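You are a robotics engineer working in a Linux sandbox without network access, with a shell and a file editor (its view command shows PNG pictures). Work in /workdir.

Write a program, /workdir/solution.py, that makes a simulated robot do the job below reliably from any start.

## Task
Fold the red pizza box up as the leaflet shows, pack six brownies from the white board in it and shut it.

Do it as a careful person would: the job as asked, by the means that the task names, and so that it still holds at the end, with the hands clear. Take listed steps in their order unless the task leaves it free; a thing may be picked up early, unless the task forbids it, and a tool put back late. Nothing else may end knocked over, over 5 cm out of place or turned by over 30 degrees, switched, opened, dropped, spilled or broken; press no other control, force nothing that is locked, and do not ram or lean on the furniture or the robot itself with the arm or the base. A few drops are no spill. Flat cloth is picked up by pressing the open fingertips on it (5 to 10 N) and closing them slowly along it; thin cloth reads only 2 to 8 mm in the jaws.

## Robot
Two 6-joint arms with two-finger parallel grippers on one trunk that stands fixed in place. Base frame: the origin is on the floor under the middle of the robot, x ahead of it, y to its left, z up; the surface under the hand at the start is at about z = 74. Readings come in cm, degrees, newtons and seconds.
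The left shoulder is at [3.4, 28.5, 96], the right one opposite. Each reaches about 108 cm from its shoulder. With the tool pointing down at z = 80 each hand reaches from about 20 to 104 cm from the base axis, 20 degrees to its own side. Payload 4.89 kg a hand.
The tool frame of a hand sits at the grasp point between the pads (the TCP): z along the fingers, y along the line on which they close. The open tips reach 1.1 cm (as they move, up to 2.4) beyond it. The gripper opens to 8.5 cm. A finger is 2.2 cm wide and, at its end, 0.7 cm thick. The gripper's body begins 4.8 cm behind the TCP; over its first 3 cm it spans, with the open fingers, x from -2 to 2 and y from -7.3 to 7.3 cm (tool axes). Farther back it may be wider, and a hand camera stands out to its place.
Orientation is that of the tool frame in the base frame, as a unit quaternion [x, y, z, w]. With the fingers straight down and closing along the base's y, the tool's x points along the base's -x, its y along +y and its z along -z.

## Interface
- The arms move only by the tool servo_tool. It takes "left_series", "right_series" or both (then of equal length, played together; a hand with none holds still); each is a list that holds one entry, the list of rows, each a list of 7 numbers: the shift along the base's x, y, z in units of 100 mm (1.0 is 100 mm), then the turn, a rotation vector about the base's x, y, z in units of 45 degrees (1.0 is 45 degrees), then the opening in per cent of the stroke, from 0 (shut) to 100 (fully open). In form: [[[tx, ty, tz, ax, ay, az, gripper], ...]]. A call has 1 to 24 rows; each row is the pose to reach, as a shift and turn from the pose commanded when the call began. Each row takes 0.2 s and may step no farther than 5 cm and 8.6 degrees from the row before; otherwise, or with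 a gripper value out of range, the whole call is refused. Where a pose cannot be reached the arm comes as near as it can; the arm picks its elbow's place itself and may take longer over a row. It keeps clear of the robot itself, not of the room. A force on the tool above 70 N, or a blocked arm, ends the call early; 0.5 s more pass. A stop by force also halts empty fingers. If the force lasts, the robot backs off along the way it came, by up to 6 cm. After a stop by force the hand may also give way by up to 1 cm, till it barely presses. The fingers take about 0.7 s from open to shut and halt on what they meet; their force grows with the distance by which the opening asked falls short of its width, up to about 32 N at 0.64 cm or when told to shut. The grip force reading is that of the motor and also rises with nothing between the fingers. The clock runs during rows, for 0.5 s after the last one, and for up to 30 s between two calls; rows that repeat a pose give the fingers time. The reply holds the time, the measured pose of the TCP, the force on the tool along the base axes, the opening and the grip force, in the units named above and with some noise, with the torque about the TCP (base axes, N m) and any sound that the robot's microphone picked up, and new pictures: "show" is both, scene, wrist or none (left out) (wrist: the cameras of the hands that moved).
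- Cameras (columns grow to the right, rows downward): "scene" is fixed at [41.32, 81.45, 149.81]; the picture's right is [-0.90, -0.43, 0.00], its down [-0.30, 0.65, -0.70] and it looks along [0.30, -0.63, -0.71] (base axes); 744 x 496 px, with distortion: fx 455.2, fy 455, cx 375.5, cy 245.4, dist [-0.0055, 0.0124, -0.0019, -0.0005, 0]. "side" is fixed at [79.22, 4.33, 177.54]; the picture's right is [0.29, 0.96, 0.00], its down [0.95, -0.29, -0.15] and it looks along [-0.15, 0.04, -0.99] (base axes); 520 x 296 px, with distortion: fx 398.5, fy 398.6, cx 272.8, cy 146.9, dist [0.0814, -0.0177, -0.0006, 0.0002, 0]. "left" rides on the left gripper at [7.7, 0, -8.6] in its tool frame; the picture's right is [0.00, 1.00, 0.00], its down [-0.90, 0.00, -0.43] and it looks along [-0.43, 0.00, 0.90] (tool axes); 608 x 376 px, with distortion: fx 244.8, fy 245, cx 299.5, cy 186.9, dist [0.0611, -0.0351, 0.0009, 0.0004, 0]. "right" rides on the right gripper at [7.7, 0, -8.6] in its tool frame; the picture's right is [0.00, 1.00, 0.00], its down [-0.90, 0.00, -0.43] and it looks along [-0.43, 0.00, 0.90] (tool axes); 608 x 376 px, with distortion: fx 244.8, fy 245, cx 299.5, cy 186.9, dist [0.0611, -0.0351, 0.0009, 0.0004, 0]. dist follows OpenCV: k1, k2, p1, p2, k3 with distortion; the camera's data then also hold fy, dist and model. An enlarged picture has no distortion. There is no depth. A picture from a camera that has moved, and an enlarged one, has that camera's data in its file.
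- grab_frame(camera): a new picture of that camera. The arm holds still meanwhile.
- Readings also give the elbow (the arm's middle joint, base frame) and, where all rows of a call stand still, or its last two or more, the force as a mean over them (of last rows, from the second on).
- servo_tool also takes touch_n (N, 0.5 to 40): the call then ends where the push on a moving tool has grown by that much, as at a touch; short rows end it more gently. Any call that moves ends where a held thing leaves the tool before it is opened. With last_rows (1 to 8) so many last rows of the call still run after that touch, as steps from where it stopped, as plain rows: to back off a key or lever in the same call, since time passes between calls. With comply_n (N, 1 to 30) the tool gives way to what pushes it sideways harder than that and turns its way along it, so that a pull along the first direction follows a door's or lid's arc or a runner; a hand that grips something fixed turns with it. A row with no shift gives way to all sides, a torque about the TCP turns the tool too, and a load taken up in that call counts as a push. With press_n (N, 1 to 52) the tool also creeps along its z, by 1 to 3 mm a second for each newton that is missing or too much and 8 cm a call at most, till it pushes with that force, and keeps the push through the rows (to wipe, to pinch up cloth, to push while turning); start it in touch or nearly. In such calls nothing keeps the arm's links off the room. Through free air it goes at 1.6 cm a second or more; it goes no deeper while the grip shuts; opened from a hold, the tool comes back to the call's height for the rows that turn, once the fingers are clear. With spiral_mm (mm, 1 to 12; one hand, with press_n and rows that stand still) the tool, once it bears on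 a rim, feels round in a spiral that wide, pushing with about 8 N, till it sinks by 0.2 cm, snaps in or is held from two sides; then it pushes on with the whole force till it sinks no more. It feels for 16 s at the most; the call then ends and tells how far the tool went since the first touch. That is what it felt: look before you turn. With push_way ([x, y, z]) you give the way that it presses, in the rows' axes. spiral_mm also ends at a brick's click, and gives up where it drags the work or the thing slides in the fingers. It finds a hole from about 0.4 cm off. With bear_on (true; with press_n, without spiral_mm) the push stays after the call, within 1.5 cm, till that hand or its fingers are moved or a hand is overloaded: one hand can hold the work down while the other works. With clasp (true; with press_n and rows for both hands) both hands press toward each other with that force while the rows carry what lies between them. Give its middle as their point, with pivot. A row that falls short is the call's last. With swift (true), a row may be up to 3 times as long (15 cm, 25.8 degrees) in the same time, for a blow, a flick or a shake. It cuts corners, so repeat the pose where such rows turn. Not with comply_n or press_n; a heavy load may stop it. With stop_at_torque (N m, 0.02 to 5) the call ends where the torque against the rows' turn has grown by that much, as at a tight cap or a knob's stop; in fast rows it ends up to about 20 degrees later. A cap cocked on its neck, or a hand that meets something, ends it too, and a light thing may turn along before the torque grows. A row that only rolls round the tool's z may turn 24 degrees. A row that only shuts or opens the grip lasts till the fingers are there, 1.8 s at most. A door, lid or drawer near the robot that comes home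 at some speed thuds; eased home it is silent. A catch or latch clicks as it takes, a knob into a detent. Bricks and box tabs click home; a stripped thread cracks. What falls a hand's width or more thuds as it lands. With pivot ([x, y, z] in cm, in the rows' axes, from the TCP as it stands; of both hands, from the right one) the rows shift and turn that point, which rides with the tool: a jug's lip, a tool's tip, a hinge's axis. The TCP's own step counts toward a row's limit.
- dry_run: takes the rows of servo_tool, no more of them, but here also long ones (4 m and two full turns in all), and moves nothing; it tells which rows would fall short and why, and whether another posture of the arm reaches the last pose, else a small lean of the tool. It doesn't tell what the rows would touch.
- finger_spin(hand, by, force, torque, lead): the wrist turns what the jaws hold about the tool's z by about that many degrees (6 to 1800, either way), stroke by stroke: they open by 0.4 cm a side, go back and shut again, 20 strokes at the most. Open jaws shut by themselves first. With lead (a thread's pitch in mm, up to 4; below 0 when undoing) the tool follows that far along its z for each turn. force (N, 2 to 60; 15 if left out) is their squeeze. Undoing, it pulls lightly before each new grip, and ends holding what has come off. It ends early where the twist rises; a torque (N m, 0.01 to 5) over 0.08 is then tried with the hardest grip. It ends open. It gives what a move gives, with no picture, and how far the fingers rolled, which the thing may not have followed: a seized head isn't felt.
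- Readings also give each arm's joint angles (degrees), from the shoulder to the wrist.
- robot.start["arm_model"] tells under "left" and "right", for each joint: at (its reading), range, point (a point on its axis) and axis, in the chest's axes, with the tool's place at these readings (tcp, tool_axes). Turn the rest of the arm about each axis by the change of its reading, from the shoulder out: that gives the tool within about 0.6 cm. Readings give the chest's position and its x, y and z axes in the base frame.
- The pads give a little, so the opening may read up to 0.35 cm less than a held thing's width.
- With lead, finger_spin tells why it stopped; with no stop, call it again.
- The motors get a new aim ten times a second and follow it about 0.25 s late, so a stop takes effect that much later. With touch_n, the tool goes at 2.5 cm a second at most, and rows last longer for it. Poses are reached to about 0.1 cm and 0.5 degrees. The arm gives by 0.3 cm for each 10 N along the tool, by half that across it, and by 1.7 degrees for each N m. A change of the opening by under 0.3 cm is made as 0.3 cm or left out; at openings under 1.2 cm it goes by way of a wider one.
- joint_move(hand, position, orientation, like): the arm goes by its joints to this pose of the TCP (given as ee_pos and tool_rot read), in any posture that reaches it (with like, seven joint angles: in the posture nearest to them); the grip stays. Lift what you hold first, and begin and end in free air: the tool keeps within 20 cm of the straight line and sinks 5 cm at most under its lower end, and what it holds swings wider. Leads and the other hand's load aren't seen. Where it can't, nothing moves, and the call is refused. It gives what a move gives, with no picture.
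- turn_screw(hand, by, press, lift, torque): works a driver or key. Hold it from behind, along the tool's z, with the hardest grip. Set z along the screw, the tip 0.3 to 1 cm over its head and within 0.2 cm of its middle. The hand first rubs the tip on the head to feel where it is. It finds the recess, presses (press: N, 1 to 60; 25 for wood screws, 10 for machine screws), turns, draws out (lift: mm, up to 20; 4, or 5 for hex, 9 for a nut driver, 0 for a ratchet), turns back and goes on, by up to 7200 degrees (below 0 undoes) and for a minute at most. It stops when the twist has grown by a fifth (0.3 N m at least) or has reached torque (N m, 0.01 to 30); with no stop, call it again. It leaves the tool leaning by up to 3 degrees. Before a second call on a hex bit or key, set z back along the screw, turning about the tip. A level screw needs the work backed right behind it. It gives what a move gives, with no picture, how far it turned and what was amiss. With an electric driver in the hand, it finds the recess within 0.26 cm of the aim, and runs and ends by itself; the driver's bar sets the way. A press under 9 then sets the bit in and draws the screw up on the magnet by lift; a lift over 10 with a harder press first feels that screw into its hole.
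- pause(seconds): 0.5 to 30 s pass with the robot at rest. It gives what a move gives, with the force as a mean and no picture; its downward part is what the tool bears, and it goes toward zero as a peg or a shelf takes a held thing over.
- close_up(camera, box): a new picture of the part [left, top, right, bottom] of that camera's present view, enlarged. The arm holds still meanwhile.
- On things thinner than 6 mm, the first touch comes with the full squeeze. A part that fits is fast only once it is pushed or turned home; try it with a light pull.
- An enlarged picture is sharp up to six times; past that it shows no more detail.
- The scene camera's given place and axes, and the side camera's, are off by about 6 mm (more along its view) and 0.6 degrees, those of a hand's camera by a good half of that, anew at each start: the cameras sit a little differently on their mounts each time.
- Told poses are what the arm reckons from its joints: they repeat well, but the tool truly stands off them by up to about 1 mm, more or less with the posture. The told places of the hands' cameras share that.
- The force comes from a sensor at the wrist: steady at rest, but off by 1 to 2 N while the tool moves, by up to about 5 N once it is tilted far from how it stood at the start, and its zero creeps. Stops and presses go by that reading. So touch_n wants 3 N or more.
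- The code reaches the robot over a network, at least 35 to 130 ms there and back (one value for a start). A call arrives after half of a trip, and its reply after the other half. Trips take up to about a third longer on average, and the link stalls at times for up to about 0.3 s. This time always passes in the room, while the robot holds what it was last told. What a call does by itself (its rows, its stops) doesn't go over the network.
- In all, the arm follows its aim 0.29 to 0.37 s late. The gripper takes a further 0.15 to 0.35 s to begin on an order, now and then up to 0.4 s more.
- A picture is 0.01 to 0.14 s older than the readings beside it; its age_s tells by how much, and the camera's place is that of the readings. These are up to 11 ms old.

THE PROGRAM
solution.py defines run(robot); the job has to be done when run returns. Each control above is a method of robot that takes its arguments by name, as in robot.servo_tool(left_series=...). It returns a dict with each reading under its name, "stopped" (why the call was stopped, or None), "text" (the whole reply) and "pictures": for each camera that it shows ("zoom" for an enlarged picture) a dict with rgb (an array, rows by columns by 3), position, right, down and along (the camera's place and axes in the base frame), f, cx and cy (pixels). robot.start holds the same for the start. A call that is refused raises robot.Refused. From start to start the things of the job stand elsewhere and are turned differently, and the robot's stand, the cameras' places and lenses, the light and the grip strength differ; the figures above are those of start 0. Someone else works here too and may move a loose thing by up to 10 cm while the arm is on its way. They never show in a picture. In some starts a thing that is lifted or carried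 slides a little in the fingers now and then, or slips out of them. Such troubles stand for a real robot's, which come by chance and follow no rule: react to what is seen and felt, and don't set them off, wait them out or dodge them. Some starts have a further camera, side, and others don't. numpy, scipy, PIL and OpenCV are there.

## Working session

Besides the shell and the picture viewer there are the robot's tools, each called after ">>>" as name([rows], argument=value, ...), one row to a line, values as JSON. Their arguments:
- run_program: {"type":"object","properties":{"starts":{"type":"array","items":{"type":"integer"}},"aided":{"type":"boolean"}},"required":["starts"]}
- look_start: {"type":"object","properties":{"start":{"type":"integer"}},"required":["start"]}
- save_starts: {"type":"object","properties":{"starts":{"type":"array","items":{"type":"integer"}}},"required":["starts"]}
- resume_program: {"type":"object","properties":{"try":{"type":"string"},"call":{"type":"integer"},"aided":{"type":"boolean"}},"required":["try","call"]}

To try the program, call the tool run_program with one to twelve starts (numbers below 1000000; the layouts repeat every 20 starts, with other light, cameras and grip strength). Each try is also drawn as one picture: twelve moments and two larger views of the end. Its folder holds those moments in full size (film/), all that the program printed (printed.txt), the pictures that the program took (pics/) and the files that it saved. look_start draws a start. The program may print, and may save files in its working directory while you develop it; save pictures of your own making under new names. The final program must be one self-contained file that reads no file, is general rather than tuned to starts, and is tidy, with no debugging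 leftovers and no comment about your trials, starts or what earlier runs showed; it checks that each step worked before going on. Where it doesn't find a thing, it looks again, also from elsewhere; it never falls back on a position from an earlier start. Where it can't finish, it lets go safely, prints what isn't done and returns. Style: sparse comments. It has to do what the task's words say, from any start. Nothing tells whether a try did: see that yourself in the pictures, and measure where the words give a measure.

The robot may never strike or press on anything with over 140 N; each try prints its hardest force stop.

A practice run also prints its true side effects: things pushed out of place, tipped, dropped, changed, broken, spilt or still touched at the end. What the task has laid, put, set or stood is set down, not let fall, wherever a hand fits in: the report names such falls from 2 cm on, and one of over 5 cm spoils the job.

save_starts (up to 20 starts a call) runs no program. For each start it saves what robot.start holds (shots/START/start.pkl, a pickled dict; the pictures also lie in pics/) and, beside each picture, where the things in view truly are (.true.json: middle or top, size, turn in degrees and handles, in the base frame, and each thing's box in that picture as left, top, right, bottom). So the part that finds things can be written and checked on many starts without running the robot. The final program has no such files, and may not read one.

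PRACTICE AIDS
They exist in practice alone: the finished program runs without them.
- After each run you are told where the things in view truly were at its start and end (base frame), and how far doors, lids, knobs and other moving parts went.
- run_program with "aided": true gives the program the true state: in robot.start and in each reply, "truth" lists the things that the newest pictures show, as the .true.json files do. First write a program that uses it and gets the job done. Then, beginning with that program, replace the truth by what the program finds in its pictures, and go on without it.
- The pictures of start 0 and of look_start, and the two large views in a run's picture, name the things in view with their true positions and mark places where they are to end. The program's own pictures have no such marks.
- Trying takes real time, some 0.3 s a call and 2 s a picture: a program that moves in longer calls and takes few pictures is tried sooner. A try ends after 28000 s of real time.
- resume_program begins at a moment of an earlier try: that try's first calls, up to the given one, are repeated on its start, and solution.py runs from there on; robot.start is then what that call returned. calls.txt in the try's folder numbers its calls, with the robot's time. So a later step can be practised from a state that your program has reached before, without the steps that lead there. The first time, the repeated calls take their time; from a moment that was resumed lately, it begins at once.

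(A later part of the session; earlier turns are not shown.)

```bash
cd /workdir && sed -n 420,800p src/fold.py
```

```text
        def rolled(angles):
            return [rolling('left', a, np.interp(a, [90, 150], [4.0, 2.9]), eased=0.3) for a in angles]

        slopes = np.cumsum([self.angles[name] for name in ('front', 'top', 'inner')])
        reach, height = np.array([WALL, 0.65, INNER]) @ np.column_stack([cosd(slopes), sind(slopes)])
        if slopes[2] < 115:
            sweep = np.linspace((reach + 1.4, min(7.2, height - 1.3)), (-1, 7.2), 7)
            path = [finger('right', -3.5, *point) for point in (sweep[0] + [1.6, 0], *sweep)]
            path += [rolling('right', a, 3.5, eased=eased) for a, eased in ((50, 0), (60, 0), (70, 0.6), (80, 0.9))]
            handover = 90
        else:  # curled over already, so it has to be rolled farther to hold the front wall up
            sweep = np.linspace((slopes[2] - 90, WALL * cosd(slopes[0]) + 0.6), (115, 0.6), 10)
            path = [rolling('right', a, 3.5, gap, eased) for gap, (a, eased) in zip([2] + [0] * 10, (sweep[0], *sweep))]
            handover = 125
        self.approach('right', path[0], 10.5)
        arms.move('right', *path[1:])
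        self.log('roll', 'right')
        self.lift_off('left', 4)
        self.approach('left', rolling('left', 90, 4.0, 2.5, 0.3), 7.5)
        arms.move('left', *rolled(range(90, handover + 1, 7)))
        self.log('taken', 'left')
        self.snap('taken', hinge)
        arms.move('right', arms.shifted('right', (hinge[2] + 8.3 - arms.tip('right')[2]) * Z), finger('right', -6, -1, 9),
                  astride(8, 1.5, 8.5), astride(8, 1.3), astride(8, 0.3))
        arms.move('left', *rolled(np.linspace(handover + 10, 150, 7)))
        self.log('roll', 'left')
        self.snap('roll', hinge)
        # sinking while it closes, the inner finger rolls the wall on instead of jamming it
        closing = [astride(opening, 0.3, np.interp(opening, [1, 2.5, 3.6, 4.7, 5.2, 8], [2, 2.2, 2.8, 3.5, 3.5, 2.4]))
                   for opening in np.linspace(7, 1, 14)]
        arms.move('right', *closing, *[(*astride(1, 0.2, 2)[:2], 0.0)] * 3)
        self.log('pinched', 'right')
        p, leaning, _ = pose(hinge + 6 * box.u - 0.5 * out + 6.4 * Z, upright(box.u, out, -15))
        arms.move('left', finger('left', 6, -5, 5), finger('left', 6, -4.5, 8), (p + 1.5 * Z, leaning, 0.0), (p, leaning, 0.0))
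        self.log('pinched', 'right')
        self.snap('pinched', hinge)
        arms.clicks = 0
        arms.press('right', 25, 6, bear_on=True)
        self.log('bearing', 'right')
        if not 0.6 < arms.opening('right') < 1.8:
            raise Failed('the two walls did not come together')
        arms.move('left', arms.shifted('left', -1.8 * Z), step=0.45, touch_n=5)
        for _ in range(4):
            arms.press('left', 52, 8)
            self.log('pressed', 'left')
            if arms.clicks >= 2:
                break
        arms.press('left', 45, 4)
        arms.move('left', arms.shifted('left', 4 * Z), finger('left', 3, -12, 10))

    def latch_front(self):
        for _ in range(3):
            try:
                self.roll_inner_wall()
            except Failed as trouble:
                print(f'inner wall: {trouble}')
            if self.arms.clicks:
                self.fixed = LATCHED
                self.angles.update(LATCHED)
                return
            for hand in HANDS:
                self.lift_off(hand, 11)
            self.angles.update(top=12.0, inner=55.0)
            self.approach('right', self.stance(OVER_FRONT))
            self.look(OVER_FRONT, 'front', 'inner')
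            self.hold('left', 6.5, 30, 20, OVER_FRONT)
        raise Failed('the tabs did not click home')

    def fold_lid_flaps(self):
        def wing(sign, attempt):
            box = self.box
            self.fold_flap(f'{SIDES[sign]} wing', box.at(sign * WING_U, 24, CARD / 2), sign * box.u, box.u, WING, 20, 110, 0.5)

        def flap(attempt):
            box = self.box
            self.fold_flap('flap', box.at(0, LID_V + LID_LENGTH, CARD / 2), box.v, box.v, FLAP, 20, 178 + 2 * attempt, 5)

        goal = self.work_place(15.8)
        self.drag('right', goal)
        self.approach('left', self.stance(OVER_LID), 12)
        self.look(OVER_FLOOR)
        self.shift_box('right', goal, OVER_FLOOR)
        self.hold('right', 18, 45, 30, OVER_LID)
        # the wings are left splayed, so that they wedge the lid shut
        for sign in SIDES:
            self.fold(f'{SIDES[sign]} wing', 45, OVER_LID._replace(u=8 * sign, v=29, height=20), lambda attempt: wing(sign, attempt))
        self.fold('flap', 95, OVER_FLAP, flap)

    # The lid

    def lid_point(self, wall, lid, radius=LID_LENGTH):
        """A point of the lid's middle line, with the back wall and the lid at these angles to the table."""
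        return self.box.at(0, END_V + WALL * cosd(wall) + radius * cosd(lid), CARD / 2 + WALL * sind(wall) + radius * sind(lid))

    def outside(self, angle):
        return sind(angle) * self.box.v - cosd(angle) * Z

    def behind_lid(self, angle, radius=None):
        """The left fingertips against the lid's outer face, when it stands at this angle to the table."""
        q = upright(-self.box.u, self.box.v, np.interp(angle, [40, 170], [50, 8]))
        point = self.lid_point(min(angle, 90), angle, radius or np.interp(angle, [20, 85], [16.5, 11]))
        return pose(point + CARD / 2 * self.outside(angle) - q.apply([1.1, 0, 0]), q)

    def beyond_lid(self, angle, height):
        p, q, opening = self.behind_lid(angle)
        return p + 7 * self.box.v + height * Z, q, opening

    def lift_lid(self):
        """Lifts the lid by its flap, so that it stays up far enough for a finger to get under it."""
        arms, box = self.arms, self.box

        def on_flap(a, opening=0.0, depth=1.3):
            lid = a + min(a / 4, 4)
            along = cosd(lid + 100) * box.v + sind(lid + 100) * Z
            return pose(self.lid_point(a, lid) + depth * along, upright(box.v, -box.v, lid + 10), opening)

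        self.approach('left', on_flap(0, 4.0, 5.5), 6)
        arms.move('left', on_flap(0, 4.0), on_flap(0, 2.5), on_flap(0, 1.0), on_flap(0))
        arms.grip('left', 0)
        arms.move('left', *map(on_flap, np.linspace(0, 55, 10)[1:]), *[on_flap(55)] * 15)
        self.log('lid lifted', 'left')
        held = arms.opening('left') > 0.12
        arms.move('left', *map(on_flap, np.linspace(49, 22, 5)), *[on_flap(22, 3.0)] * 4, on_flap(22, 3.0, 7))
        return held

    def raise_lid(self):
        arms = self.arms
        for _ in range(3):
            if self.angles['back'] < 12:
                self.lift_off('right')
                self.hold('right', -3, 22, 35, OVER_FLAP)
                if not self.lift_lid():
                    self.look(OVER_FLAP._replace(height=26), 'back')
                    continue
            arms.move('left', self.beyond_lid(6, 17), self.beyond_lid(6, 1), *map(self.behind_lid, np.linspace(6, 122, 17)))
            self.log('lid up', 'left')
            arms.wait(6)
            arms.move('left', *map(self.behind_lid, np.linspace(110, 40, 8)), self.beyond_lid(40, 3), self.beyond_lid(25, 22))
            self.lift_off('right')
            self.angles.update(back=39.0, lid=12.0)
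            self.look(OVER_FLOOR, 'back')
            if self.angles['back'] >= 28:
                return
        raise Failed('the back wall would not come up')

    def on_wing(self, angle, offset, radius=12.0):
        """A corner of the shut right fingers beside the near wing, `offset` out from its crease."""
        box = self.box
        q = upright(cosd(20) * box.v - sind(20) * box.u, -0.6 * box.u - 0.8 * box.v, 35)
        point = self.lid_point(90, angle, radius) - (WING_U + offset) * box.u - 2.2 * self.outside(angle)
        return pose(point - q.apply([-1.1, -PAD, 0]), q)

    def at_corner(self, angle, inset, twist=29, radius=12.0):
        """One left finger behind the lid, `inset` from its far edge; the twist brings the other round to the far wing."""
        box, opening = self.box, 4.8
        q = turn(cosd(angle) * box.v + sind(angle) * Z, -twist) * self.behind_lid(angle)[1]
        point = self.lid_point(90, angle, radius) + (WING_U - inset) * box.u + CARD / 2 * self.outside(angle)
        return pose(point - q.apply([1.1, 0, 0]), q, opening, opening / 2)

    def lower_lid(self):
        """Tips the lid forward, squeezes both wings in between the walls and presses it down."""
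        arms, behind, corner = self.arms, self.behind_lid, self.at_corner

        def wings(angle, offset):
            radius = np.interp(angle, [115, 140], [12, 12.7])
            return {'left': corner(angle, 4.2 - offset, radius=radius), 'right': self.on_wing(angle, offset, radius)}

        def aside(u, v, height):
            return pose(self.box.at(u, v, height), self.on_wing(112, 0)[1])

        low = min(25, max(6, self.angles['back'] - 12))
        self.close_in(lambda: arms.move('left', self.beyond_lid(low, 17), self.beyond_lid(low, 1)), OVER_FLOOR)
        arms.move('right', aside(-17, -4, 16))
        arms.move('left', *map(behind, np.linspace(low, 100, 14)), behind(106, 12))
        self.log('lid up', 'left')
        arms.move('left', corner(108, 7, 0), corner(110, 2.3, 0), corner(112, 2.3), step=2.5)
        self.snap('cradled', self.lid_point(90, 120, 8))
        arms.move('right', self.on_wing(112, 4), self.on_wing(112, 1.9))
        arms.together(*[wings(112, offset) for offset in (1.4, 0.9, 0.4, -0.1, -0.5, -0.8)])
        self.log('squeezed', 'left')
        self.log('squeezed', 'right')
        self.snap('squeezed', self.lid_point(90, 120, 8))
        arms.together(*[wings(angle, -0.8) for angle in range(116, 157, 4)])
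        self.log('carried', 'left')
        self.log('carried', 'right')
        self.snap('carried', self.lid_point(90, 120, 8))
        arms.together(wings(156, 0.5), wings(156, 1.9))
        arms.move('right', self.on_wing(156, 4, 12.7), aside(-15, -12, 12), aside(-10, -24, 18))
        arms.move('left', corner(150, 2.3, 0, 12.7), corner(150, 7, 0, 13), behind(150, 13.5))
        self.snap('over', self.lid_point(90, 120, 8))
        arms.move('left', *[behind(angle, 13.5) for angle in (156, 160, 163, 166, 169, 172, 176, 180)], touch_n=15)
        self.log('lid down', 'left')
        arms.press('left', 12, 6)
        self.log('pressed', 'left')
        self.snap('pressed', self.lid_point(90, 120, 8))
        arms.wait(3)
        arms.move('left', arms.shifted('left', 3 * Z), step=0.75)

    def shut_lid(self):
        for _ in range(3):
            before = dict(self.angles)
            self.lower_lid()
            self.angles.update(SHUT)
            self.approach('left', self.stance(OVER_TOP), 22)
            self.arms.wait(3)
            if self.locate(self.view('left'), share=0.75) and self.angles['back'] + self.angles['lid'] > 177:
                return
            self.angles = before
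            self.look(OVER_FLOOR, 'back', 'lid')
        raise Failed('the lid does not stay shut')

    # Packing

    def is_packed(self, brownie):
        u, v, _ = self.box.local(brownie.foot)
        return abs(u) < SIDE_U - 1 and abs(v) < END_V - 1

    def take_stock(self):
        """The brownies in the box, and those seen outside it."""
        view = self.look(OVER_FLOOR)
        packed = [b for b in brownies(view, self.box.origin, 11, TABLE + CARD) if self.is_packed(b)]
        waiting = [b for b in brownies(view, self.box.at(4, -20), 26, TABLE + BOARD) if not self.is_packed(b)]
        note('stock', len(packed), len(waiting), [(round(b.score, 2), self.box.local(b.foot)[:2].round(1).tolist()) for b in packed + waiting])
        return packed, waiting

    def find_waiting(self):
        for dx, dy in ((1, 0), (-7, 8), (9, -8), (-7, -8), (9, 8)):
            self.approach('right', pose(self.board + [dx, dy, 20], upright(Y), STROKE))
            view = self.view('right')
            waiting = [b for b in brownies(view, view.eye + 8 * X, 28, TABLE + BOARD) if not self.is_packed(b)]
            if waiting:
                return waiting
        return []

    def gripping(self, brownie, others):
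        """The way to hold the hand over a brownie: closing along the box if that leaves room for the fingers."""
        def room(yaw):
            gaps = []
            for finger in brownie.foot + np.outer((-3.8, 3.8), turn(Z, yaw).apply(Y)):
                u, v, _ = self.box.local(finger)
                gaps.append(abs(max(abs(u) - SIDE_U, abs(v) - 9.7)) - 1.5)
                gaps += [np.linalg.norm((finger - b.foot)[:2]) - 3.3 for b in others if np.linalg.norm(b.foot - brownie.foot) > 2.5]
            return min(0.2, *gaps)

        offset = (brownie.yaw - self.box.yaw + 45) % 90 - 45
        yaw = max(self.box.yaw + offset, self.box.yaw + offset - np.copysign(90, offset), key=room)
        return upright(turn(Z, yaw).apply(Y))

    def nut_in_hand(self):
        """The view, and how far toward the camera the held brownie's nut appears."""
        view, (_, q), tip = self.view('right'), self.arms.measured('right'), self.arms.tip('right')
        level = tip[2] - GRIP_HEIGHT
        seen = [q.inv().apply(view.on_level(nut, level + BROWNIE_HEIGHT) - tip) for nut in nuts(view, tip, 4.5, level)]
        seen = [x for x, y, _ in seen if abs(y) < 0.8 and -1.5 < x < 2.5]
        note('nut', seen)
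        if not seen:
            raise Failed('the brownie is not in the hand')
        return view, min(seen, key=abs)

    def pick(self, brownie, others, squeeze):
        arms = self.arms
        for _ in range(3):
            self.approach('right', pose(np.append(brownie.foot[:2], TABLE + 7), self.gripping(brownie, others), WIDE))
            level = TABLE + (CARD if self.is_packed(brownie) else BOARD)
            near = brownies(self.view('right'), brownie.foot, 13, level)
            if not near:
                raise Failed('the brownie is gone')
            before, brownie = brownie, min(near, key=lambda b: np.linalg.norm(b.foot - brownie.foot))
            note('over', brownie.score, brownie.foot, brownie.foot - before.foot, brownie.yaw)
            if np.linalg.norm((brownie.foot - before.foot)[:2]) < 2:
                break

        def beside(z, opening):
            return pose(np.append(brownie.foot[:2], z), self.gripping(brownie, others), opening)

        # feeling for what it stands on
        arms.move('right', beside(level + 3.7, WIDE), step=3)
        arms.move('right', beside(TABLE - 0.4, WIDE), step=0.5, touch_n=3)
        self.log('ground', 'right')
        ground = arms.tip('right')[2]
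        if ground > level + 0.8:
            raise Failed('no room for the fingers')
        arms.move('right', beside(ground + GRIP_HEIGHT, WIDE), beside(ground + GRIP_HEIGHT, 5.0))
        arms.grip('right', squeeze)
        self.log('brownie', 'right')

    def carry(self, slot):
        """Takes the gripped brownie just clear of the front wall and sets it down at a place in the box."""
        arms, (p, q, squeeze), (_, seated) = self.arms, self.arms.aim['right'], self.nut_in_hand()

        def sagging():
            view, nut = self.nut_in_hand()
            if nut - seated > 1.15:
                raise Failed('the brownie slipped from the fingers')
            return view, max(0, 1.25 * (nut - seated))

        def over_slot(height):
            return pose(self.box.at(*slot, height + GRIP_HEIGHT + sag), upright(self.box.v), squeeze)

        arms.carrying = True
        arms.move('right', arms.shifted('right', 2.2 * Z), step=1.5)
        _, sag = sagging()
        arms.move('right', (np.append(p[:2], over_slot(5.8)[0][2]), q, squeeze), over_slot(5.8), step=3)
        for _ in range(3):
            before, (view, sag) = self.box, sagging()
            if not self.locate(view, share=0.45) or self.box.apart(before) < 1.2:
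                break
            arms.move('right', over_slot(5.8), step=3)
        arms.move('right', *[over_slot(CARD + up) for up in (3.5, 1, 0.4, 0.05)], step=3)
        arms.carrying = False
        self.log('set', 'right')
        arms.grip('right', 5.6)
        arms.move('right', arms.shifted('right', 6.5 * Z), step=3)

    def pack(self):
        def blocks(brownie, slot):
            half = BROWNIE / 2 * (abs(cosd(brownie.yaw - self.box.yaw)) + abs(sind(brownie.yaw - self.box.yaw)))
            return (np.abs(self.box.local(brownie.foot)[:2] - slot) < half + np.array([2.3, 3.4])).all()

        def free(packed):
            return [slot for slot in SLOTS if not any(blocks(brownie, slot) for brownie in packed)]

        misses = 0
        for _ in range(16):
            packed, waiting = self.take_stock()
            if len(packed) >= 6:
                return
            if free(packed):
                waiting = waiting or self.find_waiting()
                brownie = min(waiting, key=lambda b: np.linalg.norm(b.foot - self.box.origin), default=None)
            else:  # one that fell in askew is in the way
                brownie = max(packed, key=lambda b: sum(blocks(b, slot) for slot in SLOTS))
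            slots = free([b for b in packed if b is not brownie])
            if brownie is None or not slots:
                continue
            try:
                self.pick(brownie, packed + waiting, SQUEEZES[min(misses, 2)])
                self.carry(slots[0])
                misses = 0
            except Failed as trouble:
                print(f'brownie: {trouble}')
                self.unhand()
                misses += 1
        raise Failed(f'only {len(packed)} brownies are in the box')

    def unhand(self):
        """Opens the right hand, having set down what may still be in it."""
        arms = self.arms
        if arms.carrying:
            arms.carrying = False
            arms.move('right', arms.shifted('right', (TABLE + 3.7 - arms.tip('right')[2]) * Z), step=0.6, touch_n=3)
            arms.grip('right', WIDE)
        self.lift_off('right')

    def stand_back(self):
        self.unhand()
        for hand in HANDS:
            self.lift_off(hand, 18)


def run(robot):
    job = Job(robot)
    stages = [('finding the box', job.survey), ('measuring it', job.calibrate), ('side walls', job.fold_walls),
              ('ears', job.fold_ears), ('front wall', job.raise_front), ('inner wall and tabs', job.latch_front),
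              ('wings and flap of the lid', job.fold_lid_flaps), ('back wall', job.raise_lid),
              ('packing six brownies', job.pack), ('shutting the lid', job.shut_lid)]
    try:
        while stages:
            stages[0][1]()
            stages.pop(0)
        print('The box is folded, packed with six brownies and shut.')
    except (Failed, robot.Refused) as trouble:
        print(f"Stopped: {trouble}. Not done: {', '.join(name for name, _ in stages)}.")
    try:
        job.stand_back()
    except (Failed, robot.Refused) as trouble:
        print(f'The hands could not be drawn clear: {trouble}')
```

```bash
cd /workdir && cat src/dev.py src/m0.py src/p1.py v/ed.py v/ld.py v/vw.py; cat v/mock.py | head -80; ls runs | tail -15; ls runs/042_start13 | head -100
```

```text
import os, pickle, time, traceback
np.set_printoptions(precision=2, suppress=True, linewidth=200)
_LOG = open('log.txt', 'w', buffering=1)
START = int(re.search(r'start(\d+)', os.getcwd()).group(1))
_NAMES = {'left side': 'near wall', 'right side': 'far wall', 'left front ear': 'near front ear', 'right front ear': 'far front ear', 'left back ear': 'near back ear', 'right back ear': 'far back ear', 'front wall': 'front', 'wall top': 'top', 'inner wall': 'inner', 'back wall': 'back', 'lid': 'lid', 'left lid wing': 'near wing', 'right lid wing': 'far wing', 'lid flap': 'flap'}
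def _abbr(n): return ''.join(w[0] for w in n.split()).upper() + ('g' if 'wing' in n else '') if ' ' in n else n
def note(*a): print('   ', *[np.round(x, 2) if isinstance(x, (float, np.ndarray)) else x for x in a], file=_LOG)
_print = print
def print(*a, **k):
    _print(*a, **k)
    if 'file' not in k: _print('  !!', *a, file=_LOG)
def _proj(c, P):
    d = np.asarray(P, float) - c['position']; z = max(d @ c['along'], 1e-3)
    return c['cx'] + c['f'] * (d @ c['right']) / z, c['cy'] + c['f'] * (d @ c['down']) / z
def _true(truth):
    T = {t['name']: t for t in truth or []}
    return T.get('red pizza box'), {_NAMES[k[14:]]: t['now'] for k, t in T.items() if k.startswith('red') and k[14:] in _NAMES and 'now' in t}
_Job = Job
class Job(_Job):
    snaps, cam, half, nview = True, 'scene', 17, 0
    def log(self, tag, hand):
        a = self.arms; b = self.box; r = a.reading; M = np.column_stack([b.u, b.v, Z])
        extra = [l[:100] for l in r['text'].split('\n')[1:] if 'heard' in l]
        print(f"{r['time']:.0f} {tag} {hand[0]} tip={b.local(a.tip(hand))} F={np.round(a.force(hand) @ M,1)} op={a.opening(hand)} gf={r[hand+'_finger_force']} oF={np.round(a.force(HANDS[hand=='left']) @ M,0)}", (r['stopped'] or '')[:60], *extra, file=_LOG)
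    def view(self, hand):
        r = self.robot.grab_frame(camera=hand); p = r['pictures'][hand]; self.nview += 1
        v = View(hand, p, self.mounts[hand]); v.truth, v.n = r.get('truth'), self.nview
        q = dict(p); q['png'] = cv2.imencode('.png', q.pop('rgb')[..., ::-1])[1]
        state = dict(box=self.box and (*self.box.origin[:2], self.box.yaw), angles=self.angles, fixed=self.fixed, mounts=self.mounts, edge=self.edge, board=self.board, board_reach=self.board_reach, holder=self.holder)
        pickle.dump(dict(hand=hand, pic=q, truth=v.truth, state=state, time=self.arms.reading['time'], aim={h: (a[0], a[1].as_quat(), a[2]) for h, a in self.arms.aim.items()}), open(f'view{self.nview:03d}.pkl', 'wb'))
        return v
    def compare(self, view, m, creases):
        b, ta = _true(view.truth)
        err = '' if b is None else f"err={m.box.origin[:2] - b['centre'][:2]} {m.box.yaw - b['yaw']:.1f}"
        ang = ' '.join(f"{_abbr(n)}={m.angles[n]:.0f}/{ta.get(n, float('nan')):.0f}" for n in CREASES if n in creases or abs(m.angles[n] - ta.get(n, m.angles[n])) > 5)
        print(f"{self.arms.reading['time']:.0f} look#{view.n} {view.hand[0]} {m.box.origin[:2]} {m.box.yaw:.1f} q={m.agreeing}/{m.expected}={m.agreeing / max(1, m.expected):.2f} d={m.doubt:.2f} {err} {ang}", file=_LOG)
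    def snap(self, tag, P):
        if not self.snaps: return
        if not hasattr(self, 'cams'): self.cams = self.robot.start.get('pictures', {}).get(self.cam) or self.robot.grab_frame(camera=self.cam)['pictures'][self.cam]; self.nsnap = 0
        c = self.cams; u, v = _proj(c, P); w = self.half * c['f'] / np.linalg.norm(P - c['position'])
        H, W = c['rgb'].shape[:2]; h = w * H / W; u = np.clip(u, w, W - w); v = np.clip(v, h, H - h)
        r = self.robot.close_up(camera=self.cam, box=[int(max(0, u - w)), int(max(0, v - h)), int(min(W, u + w)), int(min(H, v + h))])
        self.nsnap += 1
        cv2.imwrite(f"s{self.nsnap:02d}_{tag.replace(' ', '_')}.jpg", r['pictures']['zoom']['rgb'][..., ::-1])
        b, ta = _true(r.get('truth'))
        print(f"    [{self.nsnap}] {tag}:", ' '.join(f'{_abbr(n)}={a:.0f}' for n, a in ta.items() if n not in self.fixed), b and (b['centre'], b['yaw'], b['tilt']), file=_LOG)
    def stand_back(self):
        super().stand_back()
        if self.box: self.snap('end', self.box.at(0, 0, 3))

def resumed(robot, path):
    if 'left_ee_pos' not in robot.start:
        robot.start.update({k: v for k, v in robot.pause(seconds=0.5).items() if k != 'pictures'})
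    job = Job(robot); d = pickle.load(open(path, 'rb')); s = d['state']
    job.__dict__.update(s); job.box = Frame(*s['box'], TABLE)
    for h in HANDS: job.arms.aim[h] = (*job.arms.aim[h][:2], d['aim'][h][2])
    return job
_run = run
def run(robot):
    try: (globals().get('main') or _run)(robot)
    except Exception: print(traceback.format_exc()); raise


def main(robot):
    job = Job(robot); arms = job.arms
    def dry(hand, poses):
        p0, q0, _ = arms.aim[hand]
        rows = [[*map(float, (p - p0) / 10), *map(float, (q * q0.inv()).as_rotvec(degrees=True) / 45), 0.0] for p, q, _ in poses]
        return robot.dry_run(**{hand + '_series': [rows]})
    arms.move('right', (np.array([55, -30, 100.]), upright(Y), STROKE))
    first = True
    for name, closing in (('+U', X), ('-U', -X), ('+V', Y)):
        for lean in (-15, 0, 15):
            for y in (14, 24, 34, 44, 54):
                q = upright(closing, -X, lean)
                poses = [pose([x, y, 76.5], q) for x in np.arange(43, 19.5, -1)]
                r = dry('left', poses)
                t = r['text']
                if first: note(t); note(list(r.keys())); first = False
                note(name, lean, y, t.replace('\n', ' | ')[:260])
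class F:
    def __init__(s,p): s.p='/workdir/src/'+p; s.s=open(s.p).read()
    def rep(s,a,b,n=1):
        assert s.s.count(a)==n,(s.s.count(a),a)
        s.s=s.s.replace(a,b); return s
    def between(s,a,b,new):
        i=s.s.index(a); j=s.s.index(b,i) if b else len(s.s); s.s=s.s[:i]+new+s.s[j:]; return s
    def save(s): open(s.p,'w').write(s.s)
import pickle,cv2,numpy as np,glob,sys
G={"note":lambda *a:print("   ",*a)}
exec(open('/workdir/src/core.py').read()+open('/workdir/src/see.py').read()+open('/workdir/src/fold.py').read(),G)
globals().update({k:v for k,v in G.items() if not k.startswith('__')})
np.set_printoptions(precision=2,suppress=True,linewidth=200)
def load(path,mounts=None):
    d=pickle.load(open(path,'rb')); p=dict(d['pic']); p['rgb']=cv2.imdecode(p.pop('png'),1)[...,::-1]
    v=View(d['hand'],p,(mounts or d['state']['mounts'])[d['hand']]); v.d=d
    s=d['state']; v.box=s['box'] and Frame(*s['box'],TABLE); v.angles=s['angles']
    return v
import sys,pickle,cv2,numpy as np
ims=[]
for p in sys.argv[2:]:
    d=pickle.load(open(p,'rb')); im=cv2.imdecode(d['pic']['png'],1); cv2.putText(im,p[5:],(4,14),0,0.45,(255,255,0),1); ims.append(im)
while len(ims)%2: ims.append(ims[0]*0)
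cv2.imwrite(sys.argv[1],np.vstack([np.hstack(ims[i:i+2]) for i in range(0,len(ims),2)]))
import sys,os,pickle
os.makedirs('/tmp/mock_start7',exist_ok=True); os.chdir('/tmp/mock_start7')
exec(open('/workdir/solution.py').read())
class R:
    class Refused(Exception): pass
    def __init__(s):
        s.start=pickle.load(open('/workdir/shots/7/start.pkl','rb')); s.r={k:v for k,v in s.start.items()}; s.r.update(stopped=None,text=''); s.calls=0
    def pause(s,seconds): s.r=dict(s.r,time=s.r['time']+seconds,stopped=None,text=''); return s.r
    def servo_tool(s,**k):
        r=dict(s.r,stopped=None,text=''); s.calls+=1
        for h in HANDS:
            if h+'_series' not in k: continue
            rows=np.array(k[h+'_series'][0]); assert 1<=len(rows)<=24
            a=np.vstack([np.zeros(6),rows[:,:6]])
            assert np.linalg.norm(np.diff(a[:,:3],axis=0),axis=1).max()<=0.5,'step'
            Q=Rotation.from_rotvec(a[:,3:]*45,degrees=True); assert np.degrees((Q[1:]*Q[:-1].inv()).magnitude()).max()<=8.6,'turn'
            p,q,_=job.arms.aim[h]
            F=-np.array(k['push_way'])*k['press_n'] if 'press_n' in k else np.zeros(3)
            q=Q[-1]*q; al=q.apply(Z)
            r[h+'_ee_pos']=list(p+rows[-1,:3]*10+0.015*(F+(F@al)*al)); r[h+'_tool_rot']=list(q.as_quat()); r[h+'_opening']=max(0.0,rows[-1,6]*.085) or float(h=="right")
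            r[h+'_force']=list(F); n=len(rows)
        r['time']+=0.5+0.2*n
        if 'touch_n' in k: r['stopped']='touch'
        if k.get('press_n')==52: r['text']='x\n heard: click, click'
        s.r=r; return r
    def grab_frame(s,camera): return dict(pictures={camera:s.start['pictures'][camera]})
E={'inner':29,'front':45,'flap':100,'back':39,'lid':12}
robot=R(); job=Job(robot); job.snaps=False
def loc(view,*cs,share=0):
    for c in cs: job.angles[c]=E.get(c,90)
    return True
_h=[1]
hidden=lambda *a:np.array([job.box.at(u,v,.3) for u in (11,12,12.5) for v in (28,29,30)]) if _h and _h.pop() else []
job.locate=loc; job.view=lambda h:None
job.box=Frame(56,22,30,74); job.edge=40; job.board=np.array([60,-19,75.]); job.board_reach=-9.5
pk=[]; wt=[Brownie(1,np.array([54+8*i,-15-8*j,75.]),-5) for i in range(3) for j in range(2)]
job.take_stock=lambda:(list(pk),list(wt))
def brownies(view,c,half,level,*a): return [Brownie(1,np.array([*c[:2],level]),3)]
oc=job.carry; job.nut_in_hand=lambda:(None,0.5)
def carry(slot): oc(slot); wt.pop(); pk.append(Brownie(1,job.box.at(*slot),0)); _print(slot)
job.carry=carry
orr=job.roll_inner_wall
def both():
    job.angles.update(front=50,top=12,inner=70); orr(); job.hold('left',6.5,30,20,OVER_FRONT); job.angles.update(front=45,top=6,inner=35); orr()
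job.roll_inner_wall=both
ol=job.lift_lid; job.lift_lid=lambda: ol() or True
for f in (job.fold_walls,job.fold_ears,job.raise_front,job.latch_front,job.fold_lid_flaps,job.raise_lid,job.pack,job.shut_lid,job.stand_back):
    f(); _print(f.__name__,round(robot.r['time']),robot.calls)
041_start33
041_start7
041_start8
042_start0
042_start11
042_start12
042_start13
042_start14
042_start18
042_start2
042_start3
042_start4
042_start5
042_start6
042_start7
calls.txt
film
film.png
log.txt
pics
printed.txt
s01_taken.jpg
s02_roll.jpg
s03_pinched.jpg
s04_end.jpg
solution.py
view001.pkl
view002.pkl
view003.pkl
view004.pkl
view005.pkl
view006.pkl
view007.pkl
view008.pkl
view009.pkl
view010.pkl
view011.pkl
view012.pkl
view013.pkl
view014.pkl
view015.pkl
view016.pkl
view017.pkl
view018.pkl
view019.pkl
view020.pkl
view021.pkl
view022.pkl
view023.pkl
view024.pkl
view025.pkl
view026.pkl
view027.pkl
view028.pkl
view029.pkl
view030.pkl
view031.pkl
view032.pkl
view033.pkl
view034.pkl
view035.pkl
view036.pkl
view037.pkl
view038.pkl
view039.pkl
view040.pkl
view041.pkl
view042.pkl
view043.pkl
view044.pkl
view045.pkl
view046.pkl
view047.pkl
view048.pkl
view049.pkl
view050.pkl
view051.pkl
view052.pkl
view053.pkl
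view054.pkl
view055.pkl
view056.pkl
view057.pkl
view058.pkl
view059.pkl
view060.pkl
view061.pkl
view062.pkl
view063.pkl
view064.pkl
view065.pkl
view066.pkl
view067.pkl
view068.pkl
view069.pkl
view070.pkl
view071.pkl
view072.pkl
view073.pkl
view074.pkl
view075.pkl
view076.pkl
view077.pkl
view078.pkl
view079.pkl
view080.pkl
view081.pkl
view082.pkl
view083.pkl
view084.pkl
view085.pkl
view086.pkl
view087.pkl
view088.pkl
view089.pkl
```

```bash
cd /workdir && sed -n '/look#3[0-9]/,$p' runs/042_start13/log.txt | cut -c1-230 | head -120
```

```text
308 look#30 l [48.15  2.02] -0.4 q=134/171=0.78 d=0.06 err=[0.15 0.02] -0.4 FWg=58/58
314 card l tip=[ 0.02 33.46  0.3 ] F=[0.7 0.1 1.6] op=0.0 gf=26.6 oF=[-4. -1. 45.] stopped in row 5 (left hand): the force on the tool changed 
316 table l tip=[-0.02 38.89  0.02] F=[-0.1  5.1  5.1] op=0.0 gf=25.9 oF=[-4. -1. 45.] 
318 edge l tip=[ 0.   38.71  0.01] F=[-0.9 17.6  4.6] op=0.0 gf=26.1 oF=[-3. -1. 45.] 
321 risen l tip=[ 0.05 37.85  2.08] F=[-1.  16.5  5.2] op=0.0 gf=26.2 oF=[-3. -3. 45.] 
    felt -0.43 15
327 peak l tip=[ 0.17 31.81  0.62] F=[0.2 2.3 6.2] op=0.0 gf=26.1 oF=[-3. -2. 45.] 
336 look#31 l [48.07  2.08] -0.4 q=155/162=0.96 d=0.06 err=[0.07 0.08] -0.4 flap=102/101
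341 look#32 l [47.96  2.01] -0.4 q=159/163=0.98 d=0.06 err=[0.06 0.11] -0.4 
346 bear r tip=[-0.02 -2.99  0.85] F=[-1.   2.  21.8] op=2.97 gf=1.6 oF=[-0. -0.  0.] 
346 look#33 l [47.96  2.  ] -0.4 q=160/164=0.98 d=0.06 err=[0.06 0.1 ] -0.4 
356 lid lifted l tip=[-0.05 21.49 21.14] F=[-2.  -3.4 -3.3] op=0.28 gf=28.6 oF=[-0.  3. 22.] 
368 lid up l tip=[-0.04  5.5  13.99] F=[ 1.2  0.5 -1.2] op=0.0 gf=23.8 oF=[-1.  1. 22.] 
383 look#34 r [48.03  1.82] -0.5 q=100/107=0.93 d=0.06 err=[0.13 0.02] 0.5 back=37/nan
383 look#35 r [48.04  1.83] -0.5 q=102/107=0.95 d=0.06 err=[0.14 0.03] 0.5 
    stock 0 5 [(np.float32(0.6), [-4.2, -28.4]), (np.float32(0.56), [-2.5, -20.7]), (np.float32(0.53), [3.4, -30.1]), (np.float32(0.5), [5.1, -22.4]), (np.float32(0.35), [11.1, -31.9])]
    over 0.44206142 [ 45.29 -19.16  75.  ] [-0.06 -0.34  0.  ] -13.5
389 ground r tip=[ -2.49 -20.97   1.02] F=[0.2 1.  0.6] op=6.19 gf=0.2 oF=[ 1. -2. -3.] stopped in row 10 (right hand): the force on the tool change
392 brownie r tip=[ -2.58 -21.03   1.36] F=[-0.3  0.6 -0.5] op=4.23 gf=0.7 oF=[ 1. -3. -3.] 
    nut [np.float64(-0.13993415714118798)]
    nut [np.float64(-0.10192508904394637)]
  !! brownie: stopped in row 7 (right hand): the held thing left the tool; the commanded pose is now the measured one
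400 look#39 r [48.04  1.86] -0.6 q=100/106=0.94 d=0.06 err=[0.14 0.06] 0.4 
    stock 1 4 [(np.float32(0.72), [2.5, -4.8]), (np.float32(0.55), [-4.2, -28.4]), (np.float32(0.54), [3.4, -30.1]), (np.float32(0.52), [5.1, -22.4]), (np.float32(0.33), [11.1, -31.9])]
    over 0.45565775 [ 53.05 -20.78  75.  ] [ 0.11 -0.21  0.  ] -10.5
406 ground r tip=[  5.21 -22.55   1.  ] F=[0.7 1.  1. ] op=6.24 gf=0.3 oF=[ 1. -2. -3.] stopped in row 10 (right hand): the force on the tool change
408 brownie r tip=[  5.19 -22.58   1.34] F=[-0.3 -0.1  0.6] op=4.0 gf=3.1 oF=[ 1. -2. -3.] 
    nut [np.float64(-0.23445518978969496)]
    nut [np.float64(-0.2027341459636325)]
    nut [np.float64(-0.2507816479043967)]
412 look#43 r [48.09  1.75] -0.6 q=55/74=0.74 d=0.08 err=[ 0.19 -0.05] 0.4 
414 set r tip=[5.42 4.01 0.82] F=[-0.   1.4 -0.5] op=4.0 gf=1.7 oF=[ 1. -2. -3.] 
418 look#44 r [48.04  1.78] -0.5 q=101/106=0.95 d=0.06 err=[ 0.14 -0.02] 0.5 
    stock 2 3 [(np.float32(0.74), [2.5, -4.8]), (np.float32(0.64), [5.5, 3.8]), (np.float32(0.54), [-4.2, -28.5]), (np.float32(0.47), [3.4, -30.1]), (np.float32(0.4), [11.2, -32.0])]
    over 0.5386802 [ 43.48 -26.85  75.  ] [-0.12 -0.18  0.  ] -18.0
424 ground r tip=[ -4.25 -28.66   1.  ] F=[1.8 2.  1.4] op=6.24 gf=0.1 oF=[ 1. -2. -4.] stopped in row 10 (right hand): the force on the tool change
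427 brownie r tip=[ -4.34 -28.7    1.41] F=[0.4 0.1 1.4] op=4.2 gf=2.5 oF=[ 1. -2. -4.] 
    nut [np.float64(-0.1526097231299008)]
    nut [np.float64(-0.17673747062739784)]
    nut [np.float64(-0.18665138322876434)]
431 look#48 r [48.05  1.76] -0.6 q=82/118=0.69 d=0.04 err=[ 0.15 -0.04] 0.4 
433 set r tip=[-0.07  3.96  0.83] F=[ 0.4  1.1 -0.9] op=4.17 gf=1.3 oF=[ 1. -2. -3.] 
437 look#49 r [48.02  1.8 ] -0.5 q=99/105=0.94 d=0.06 err=[ 0.12 -0.  ] 0.5 
    stock 3 2 [(np.float32(0.74), [2.5, -4.8]), (np.float32(0.7), [0.1, 3.8]), (np.float32(0.63), [5.4, 3.8]), (np.float32(0.49), [3.4, -30.1]), (np.float32(0.36), [11.2, -31.9])]
    over 0.43525678 [ 51.29 -28.54  75.  ] [ 0.1  -0.22  0.  ] -10.5
443 ground r tip=[  3.49 -30.31   0.98] F=[-0.3  1.2  1.6] op=6.24 gf=0.1 oF=[ 1. -2. -3.] stopped in row 10 (right hand): the force on the tool change
446 brownie r tip=[  3.55 -30.33   1.37] F=[0.3 0.7 0.5] op=4.17 gf=1.8 oF=[ 1. -2. -4.] 
    nut [np.float64(-0.15211972249502725)]
    nut [np.float64(-0.12076623742243987)]
    nut [np.float64(0.2797293170981498)]
451 look#53 r [48.1   1.73] -0.5 q=123/172=0.72 d=0.04 err=[ 0.2  -0.07] 0.5 FBE=100/91
452 set r tip=[-5.4   4.03  1.43] F=[-1.3  0.2  0.2] op=4.12 gf=1.4 oF=[ 1. -2. -4.] 
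456 look#54 r [47.99  1.81] -0.5 q=97/105=0.92 d=0.06 err=[0.09 0.01] 0.5 
    stock 4 1 [(np.float32(0.73), [2.5, -4.8]), (np.float32(0.69), [0.1, 3.8]), (np.float32(0.66), [5.5, 3.8]), (np.float32(0.6), [-5.1, 3.8]), (np.float32(0.35), [11.2, -31.9])]
    over 0.48377278 [ 58.98 -30.49  75.  ] [ 0.1 -0.3  0. ] -16.5
463 ground r tip=[ 11.33 -32.2    1.01] F=[-0.3  0.9  2. ] op=6.24 gf=0.1 oF=[ 1. -2. -3.] stopped in row 10 (right hand): the force on the tool change
466 brownie r tip=[ 11.33 -32.19   1.34] F=[-0.3  0.8  0.3] op=4.17 gf=1.0 oF=[ 1. -2. -4.] 
    nut [np.float64(-0.1360296763726431)]
    nut [np.float64(-0.1795448359002098)]
  !! brownie: stopped in row 11 (right hand): the held thing left the tool; the commanded pose is now the measured one
475 look#58 r [47.98  1.82] -0.5 q=100/106=0.94 d=0.06 err=[0.08 0.02] 0.5 
    stock 4 1 [(np.float32(0.74), [2.5, -4.8]), (np.float32(0.7), [0.1, 3.8]), (np.float32(0.67), [5.5, 3.9]), (np.float32(0.62), [-5.1, 3.9]), (np.float32(0.38), [1.1, -13.5])]
    over 0.5008186 [50.57 -3.13 75.  ] [1.58 8.53 0.  ] -6.0
    over 0.36873585 [50.61 -3.09 74.3 ] [ 0.05  0.04 -0.7 ] -6.0
488 ground r tip=[ 2.72 -4.86  0.3 ] F=[0.3 0.4 0.8] op=6.19 gf=0.4 oF=[ 1. -2. -3.] stopped in row 9 (right hand): the force on the tool changed
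490 brownie r tip=[ 2.7  -4.9   0.68] F=[0.3 0.2 0.1] op=4.09 gf=1.8 oF=[ 1. -2. -3.] 
    nut [np.float64(-0.19834527811211897)]
    nut [np.float64(-0.17194556937145503)]
    nut [np.float64(0.04052345827303745)]
495 look#63 r [48.05  1.83] -0.5 q=95/145=0.66 d=0.04 err=[0.15 0.03] 0.5 
496 set r tip=[-5.43 -2.95  1.11] F=[ 0.1 -0.3 -0.3] op=4.09 gf=2.3 oF=[ 1. -2. -3.] 
500 look#64 r [48.03  1.8 ] -0.5 q=99/107=0.93 d=0.06 err=[ 0.13 -0.  ] 0.5 
    stock 4 1 [(np.float32(0.72), [0.1, 3.8]), (np.float32(0.69), [5.5, 3.8]), (np.float32(0.61), [-5.2, 3.8]), (np.float32(0.55), [-5.4, -2.8]), (np.float32(0.38), [1.2, -13.4])]
    over 0.3613505 [43.17 -1.13 75.  ] [-5.91 10.51  0.  ] 0.0
    over 0.5899616 [42.6  -0.84 74.3 ] [-0.57  0.3  -0.7 ] 0.0
511 ground r tip=[-5.44 -2.71  0.28] F=[0.2 0.7 1.5] op=6.24 gf=0.5 oF=[ 1. -2. -4.] stopped in row 9 (right hand): the force on the tool changed
514 brownie r tip=[-5.39 -2.64  0.65] F=[-0.3  0.8 -0.2] op=4.12 gf=1.3 oF=[ 1. -2. -4.] 
    nut [np.float64(-0.05233349628921506)]
    nut [np.float64(-0.005105432975550869)]
    nut [np.float64(0.016079008239965293)]
517 look#69 r [48.05  1.82] -0.7 q=42/55=0.76 d=0.08 err=[0.15 0.02] 0.3 
519 set r tip=[ 5.39 -2.9   0.89] F=[ 0.1 -0.1 -0.2] op=4.12 gf=1.1 oF=[ 1. -3. -3.] 
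522 look#70 r [48.    1.82] -0.5 q=102/107=0.95 d=0.06 err=[0.1  0.02] 0.5 
    stock 4 1 [(np.float32(0.78), [5.2, -2.9]), (np.float32(0.71), [0.1, 3.9]), (np.float32(0.69), [5.5, 3.9]), (np.float32(0.59), [-5.1, 4.0]), (np.float32(0.38), [1.1, -13.5])]
    over 0.4028492 [53.03 -1.18 75.  ] [ 4.03 10.48  0.  ] 0.0
    over 0.6770066 [53.28 -0.92 74.3 ] [ 0.25  0.25 -0.7 ] -1.5
533 ground r tip=[ 5.31 -2.68  0.31] F=[-0.9 -0.4  0.3] op=6.19 gf=0.1 oF=[ 1. -2. -4.] stopped in row 9 (right hand): the force on the tool changed
536 brownie r tip=[ 5.27 -2.63  0.68] F=[0.2 0.6 0.6] op=4.17 gf=0.7 oF=[ 1. -2. -3.] 
    nut [np.float64(-0.12574487596244927)]
    nut [np.float64(-0.16219406118284438)]
    nut [np.float64(-0.16086070770700944)]
539 look#75 r [47.99  1.76] -0.6 q=71/97=0.73 d=0.04 err=[ 0.09 -0.04] 0.4 
540 set r tip=[ 0.   -2.91  0.82] F=[-0.4  0.8  0.3] op=4.17 gf=1.3 oF=[ 1. -2. -3.] 
544 look#76 r [48.03  1.84] -0.5 q=100/105=0.95 d=0.06 err=[0.13 0.04] 0.5 
    stock 4 1 [(np.float32(0.73), [0.1, 3.8]), (np.float32(0.67), [5.5, 4.0]), (np.float32(0.66), [0.1, -2.9]), (np.float32(0.61), [-5.1, 3.9]), (np.float32(0.38), [1.1, -13.5])]
    over 0.38194928 [48.28 -1.23 75.  ] [-0.77 10.4   0.  ] 0.0
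    over 0.5532304 [48.21 -0.91 74.3 ] [-0.07  0.32 -0.7 ] -1.5
557 ground r tip=[ 0.25 -2.75  0.29] F=[-1.2  1.   2.3] op=6.24 gf=0.5 oF=[ 2. -2. -3.] stopped in row 9 (right hand): the force on the tool changed
560 brownie r tip=[ 0.13 -2.71  0.69] F=[0.8 0.9 0.6] op=4.17 gf=1.0 oF=[ 1. -2. -3.] 
    nut [np.float64(0.14248606284184012)]
    nut [np.float64(0.11065263673040074)]
    nut [np.float64(0.2732132622488654)]
565 look#81 r [48.02  1.78] -0.6 q=42/55=0.76 d=0.08 err=[ 0.12 -0.02] 0.4 
566 set r tip=[ 5.34 -2.95  1.03] F=[ 0.6  0.1 -0.1] op=4.17 gf=1.2 oF=[ 1. -2. -3.] 
570 look#82 r [47.99  1.82] -0.5 q=100/105=0.95 d=0.06 err=[0.09 0.02] 0.5 
    stock 4 1 [(np.float32(0.76), [4.9, -3.0]), (np.float32(0.72), [0.1, 3.9]), (np.float32(0.68), [5.5, 4.0]), (np.float32(0.59), [-5.1, 4.0]), (np.float32(0.38), [1.2, -13.5])]
    over 0.40034205 [52.82 -1.26 75.  ] [ 3.79 10.41  0.  ] 0.0
    over 0.71301687 [52.98 -1.04 74.3 ] [ 0.16  0.22 -0.7 ] 0.0
581 ground r tip=[ 5.05 -2.79  0.32] F=[0.  0.  1.3] op=6.24 gf=0.4 oF=[ 1. -2. -3.] stopped in row 9 (right hand): the force on the tool changed
584 brownie r tip=[ 4.94 -2.82  0.66] F=[ 0.2 -0.2  0.2] op=4.17 gf=1.3 oF=[ 1. -2. -3.] 
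    nut [np.float64(-0.1601270893772873)]
    nut [np.float64(-0.18413018362667694)]
    nut [np.float64(-0.14165669165512512)]
586 look#87 r [48.02  1.83] -0.5 q=74/97=0.76 d=0.04 err=[0.12 0.03] 0.5 
588 set r tip=[-0.13 -2.91  0.85] F=[ 0.5  0.8 -0.2] op=4.17 gf=1.1 oF=[ 1. -2. -3.] 
592 look#88 r [48.01  1.81] -0.5 q=99/106=0.93 d=0.06 err=[0.11 0.01] 0.5 
    stock 4 1 [(np.float32(0.69), [0.1, 3.8]), (np.float32(0.66), [-0.0, -2.9]), (np.float32(0.66), [5.5, 4.0]), (np.float32(0.59), [-5.1, 4.0]), (np.float32(0.38), [1.1, -13.4])]
    over 0.37212068 [48.11 -1.16 75.  ] [-0.9  10.48  0.  ] 0.0
    over 0.49787575 [48.08 -0.89 74.3 ] [-0.02  0.27 -0.7 ] 0.0
601 ground r tip=[ 0.03 -2.75  0.31] F=[0.1 0.2 0.7] op=6.24 gf=0.2 oF=[ 1. -2. -4.] stopped in row 9 (right hand): the force on the tool changed
```

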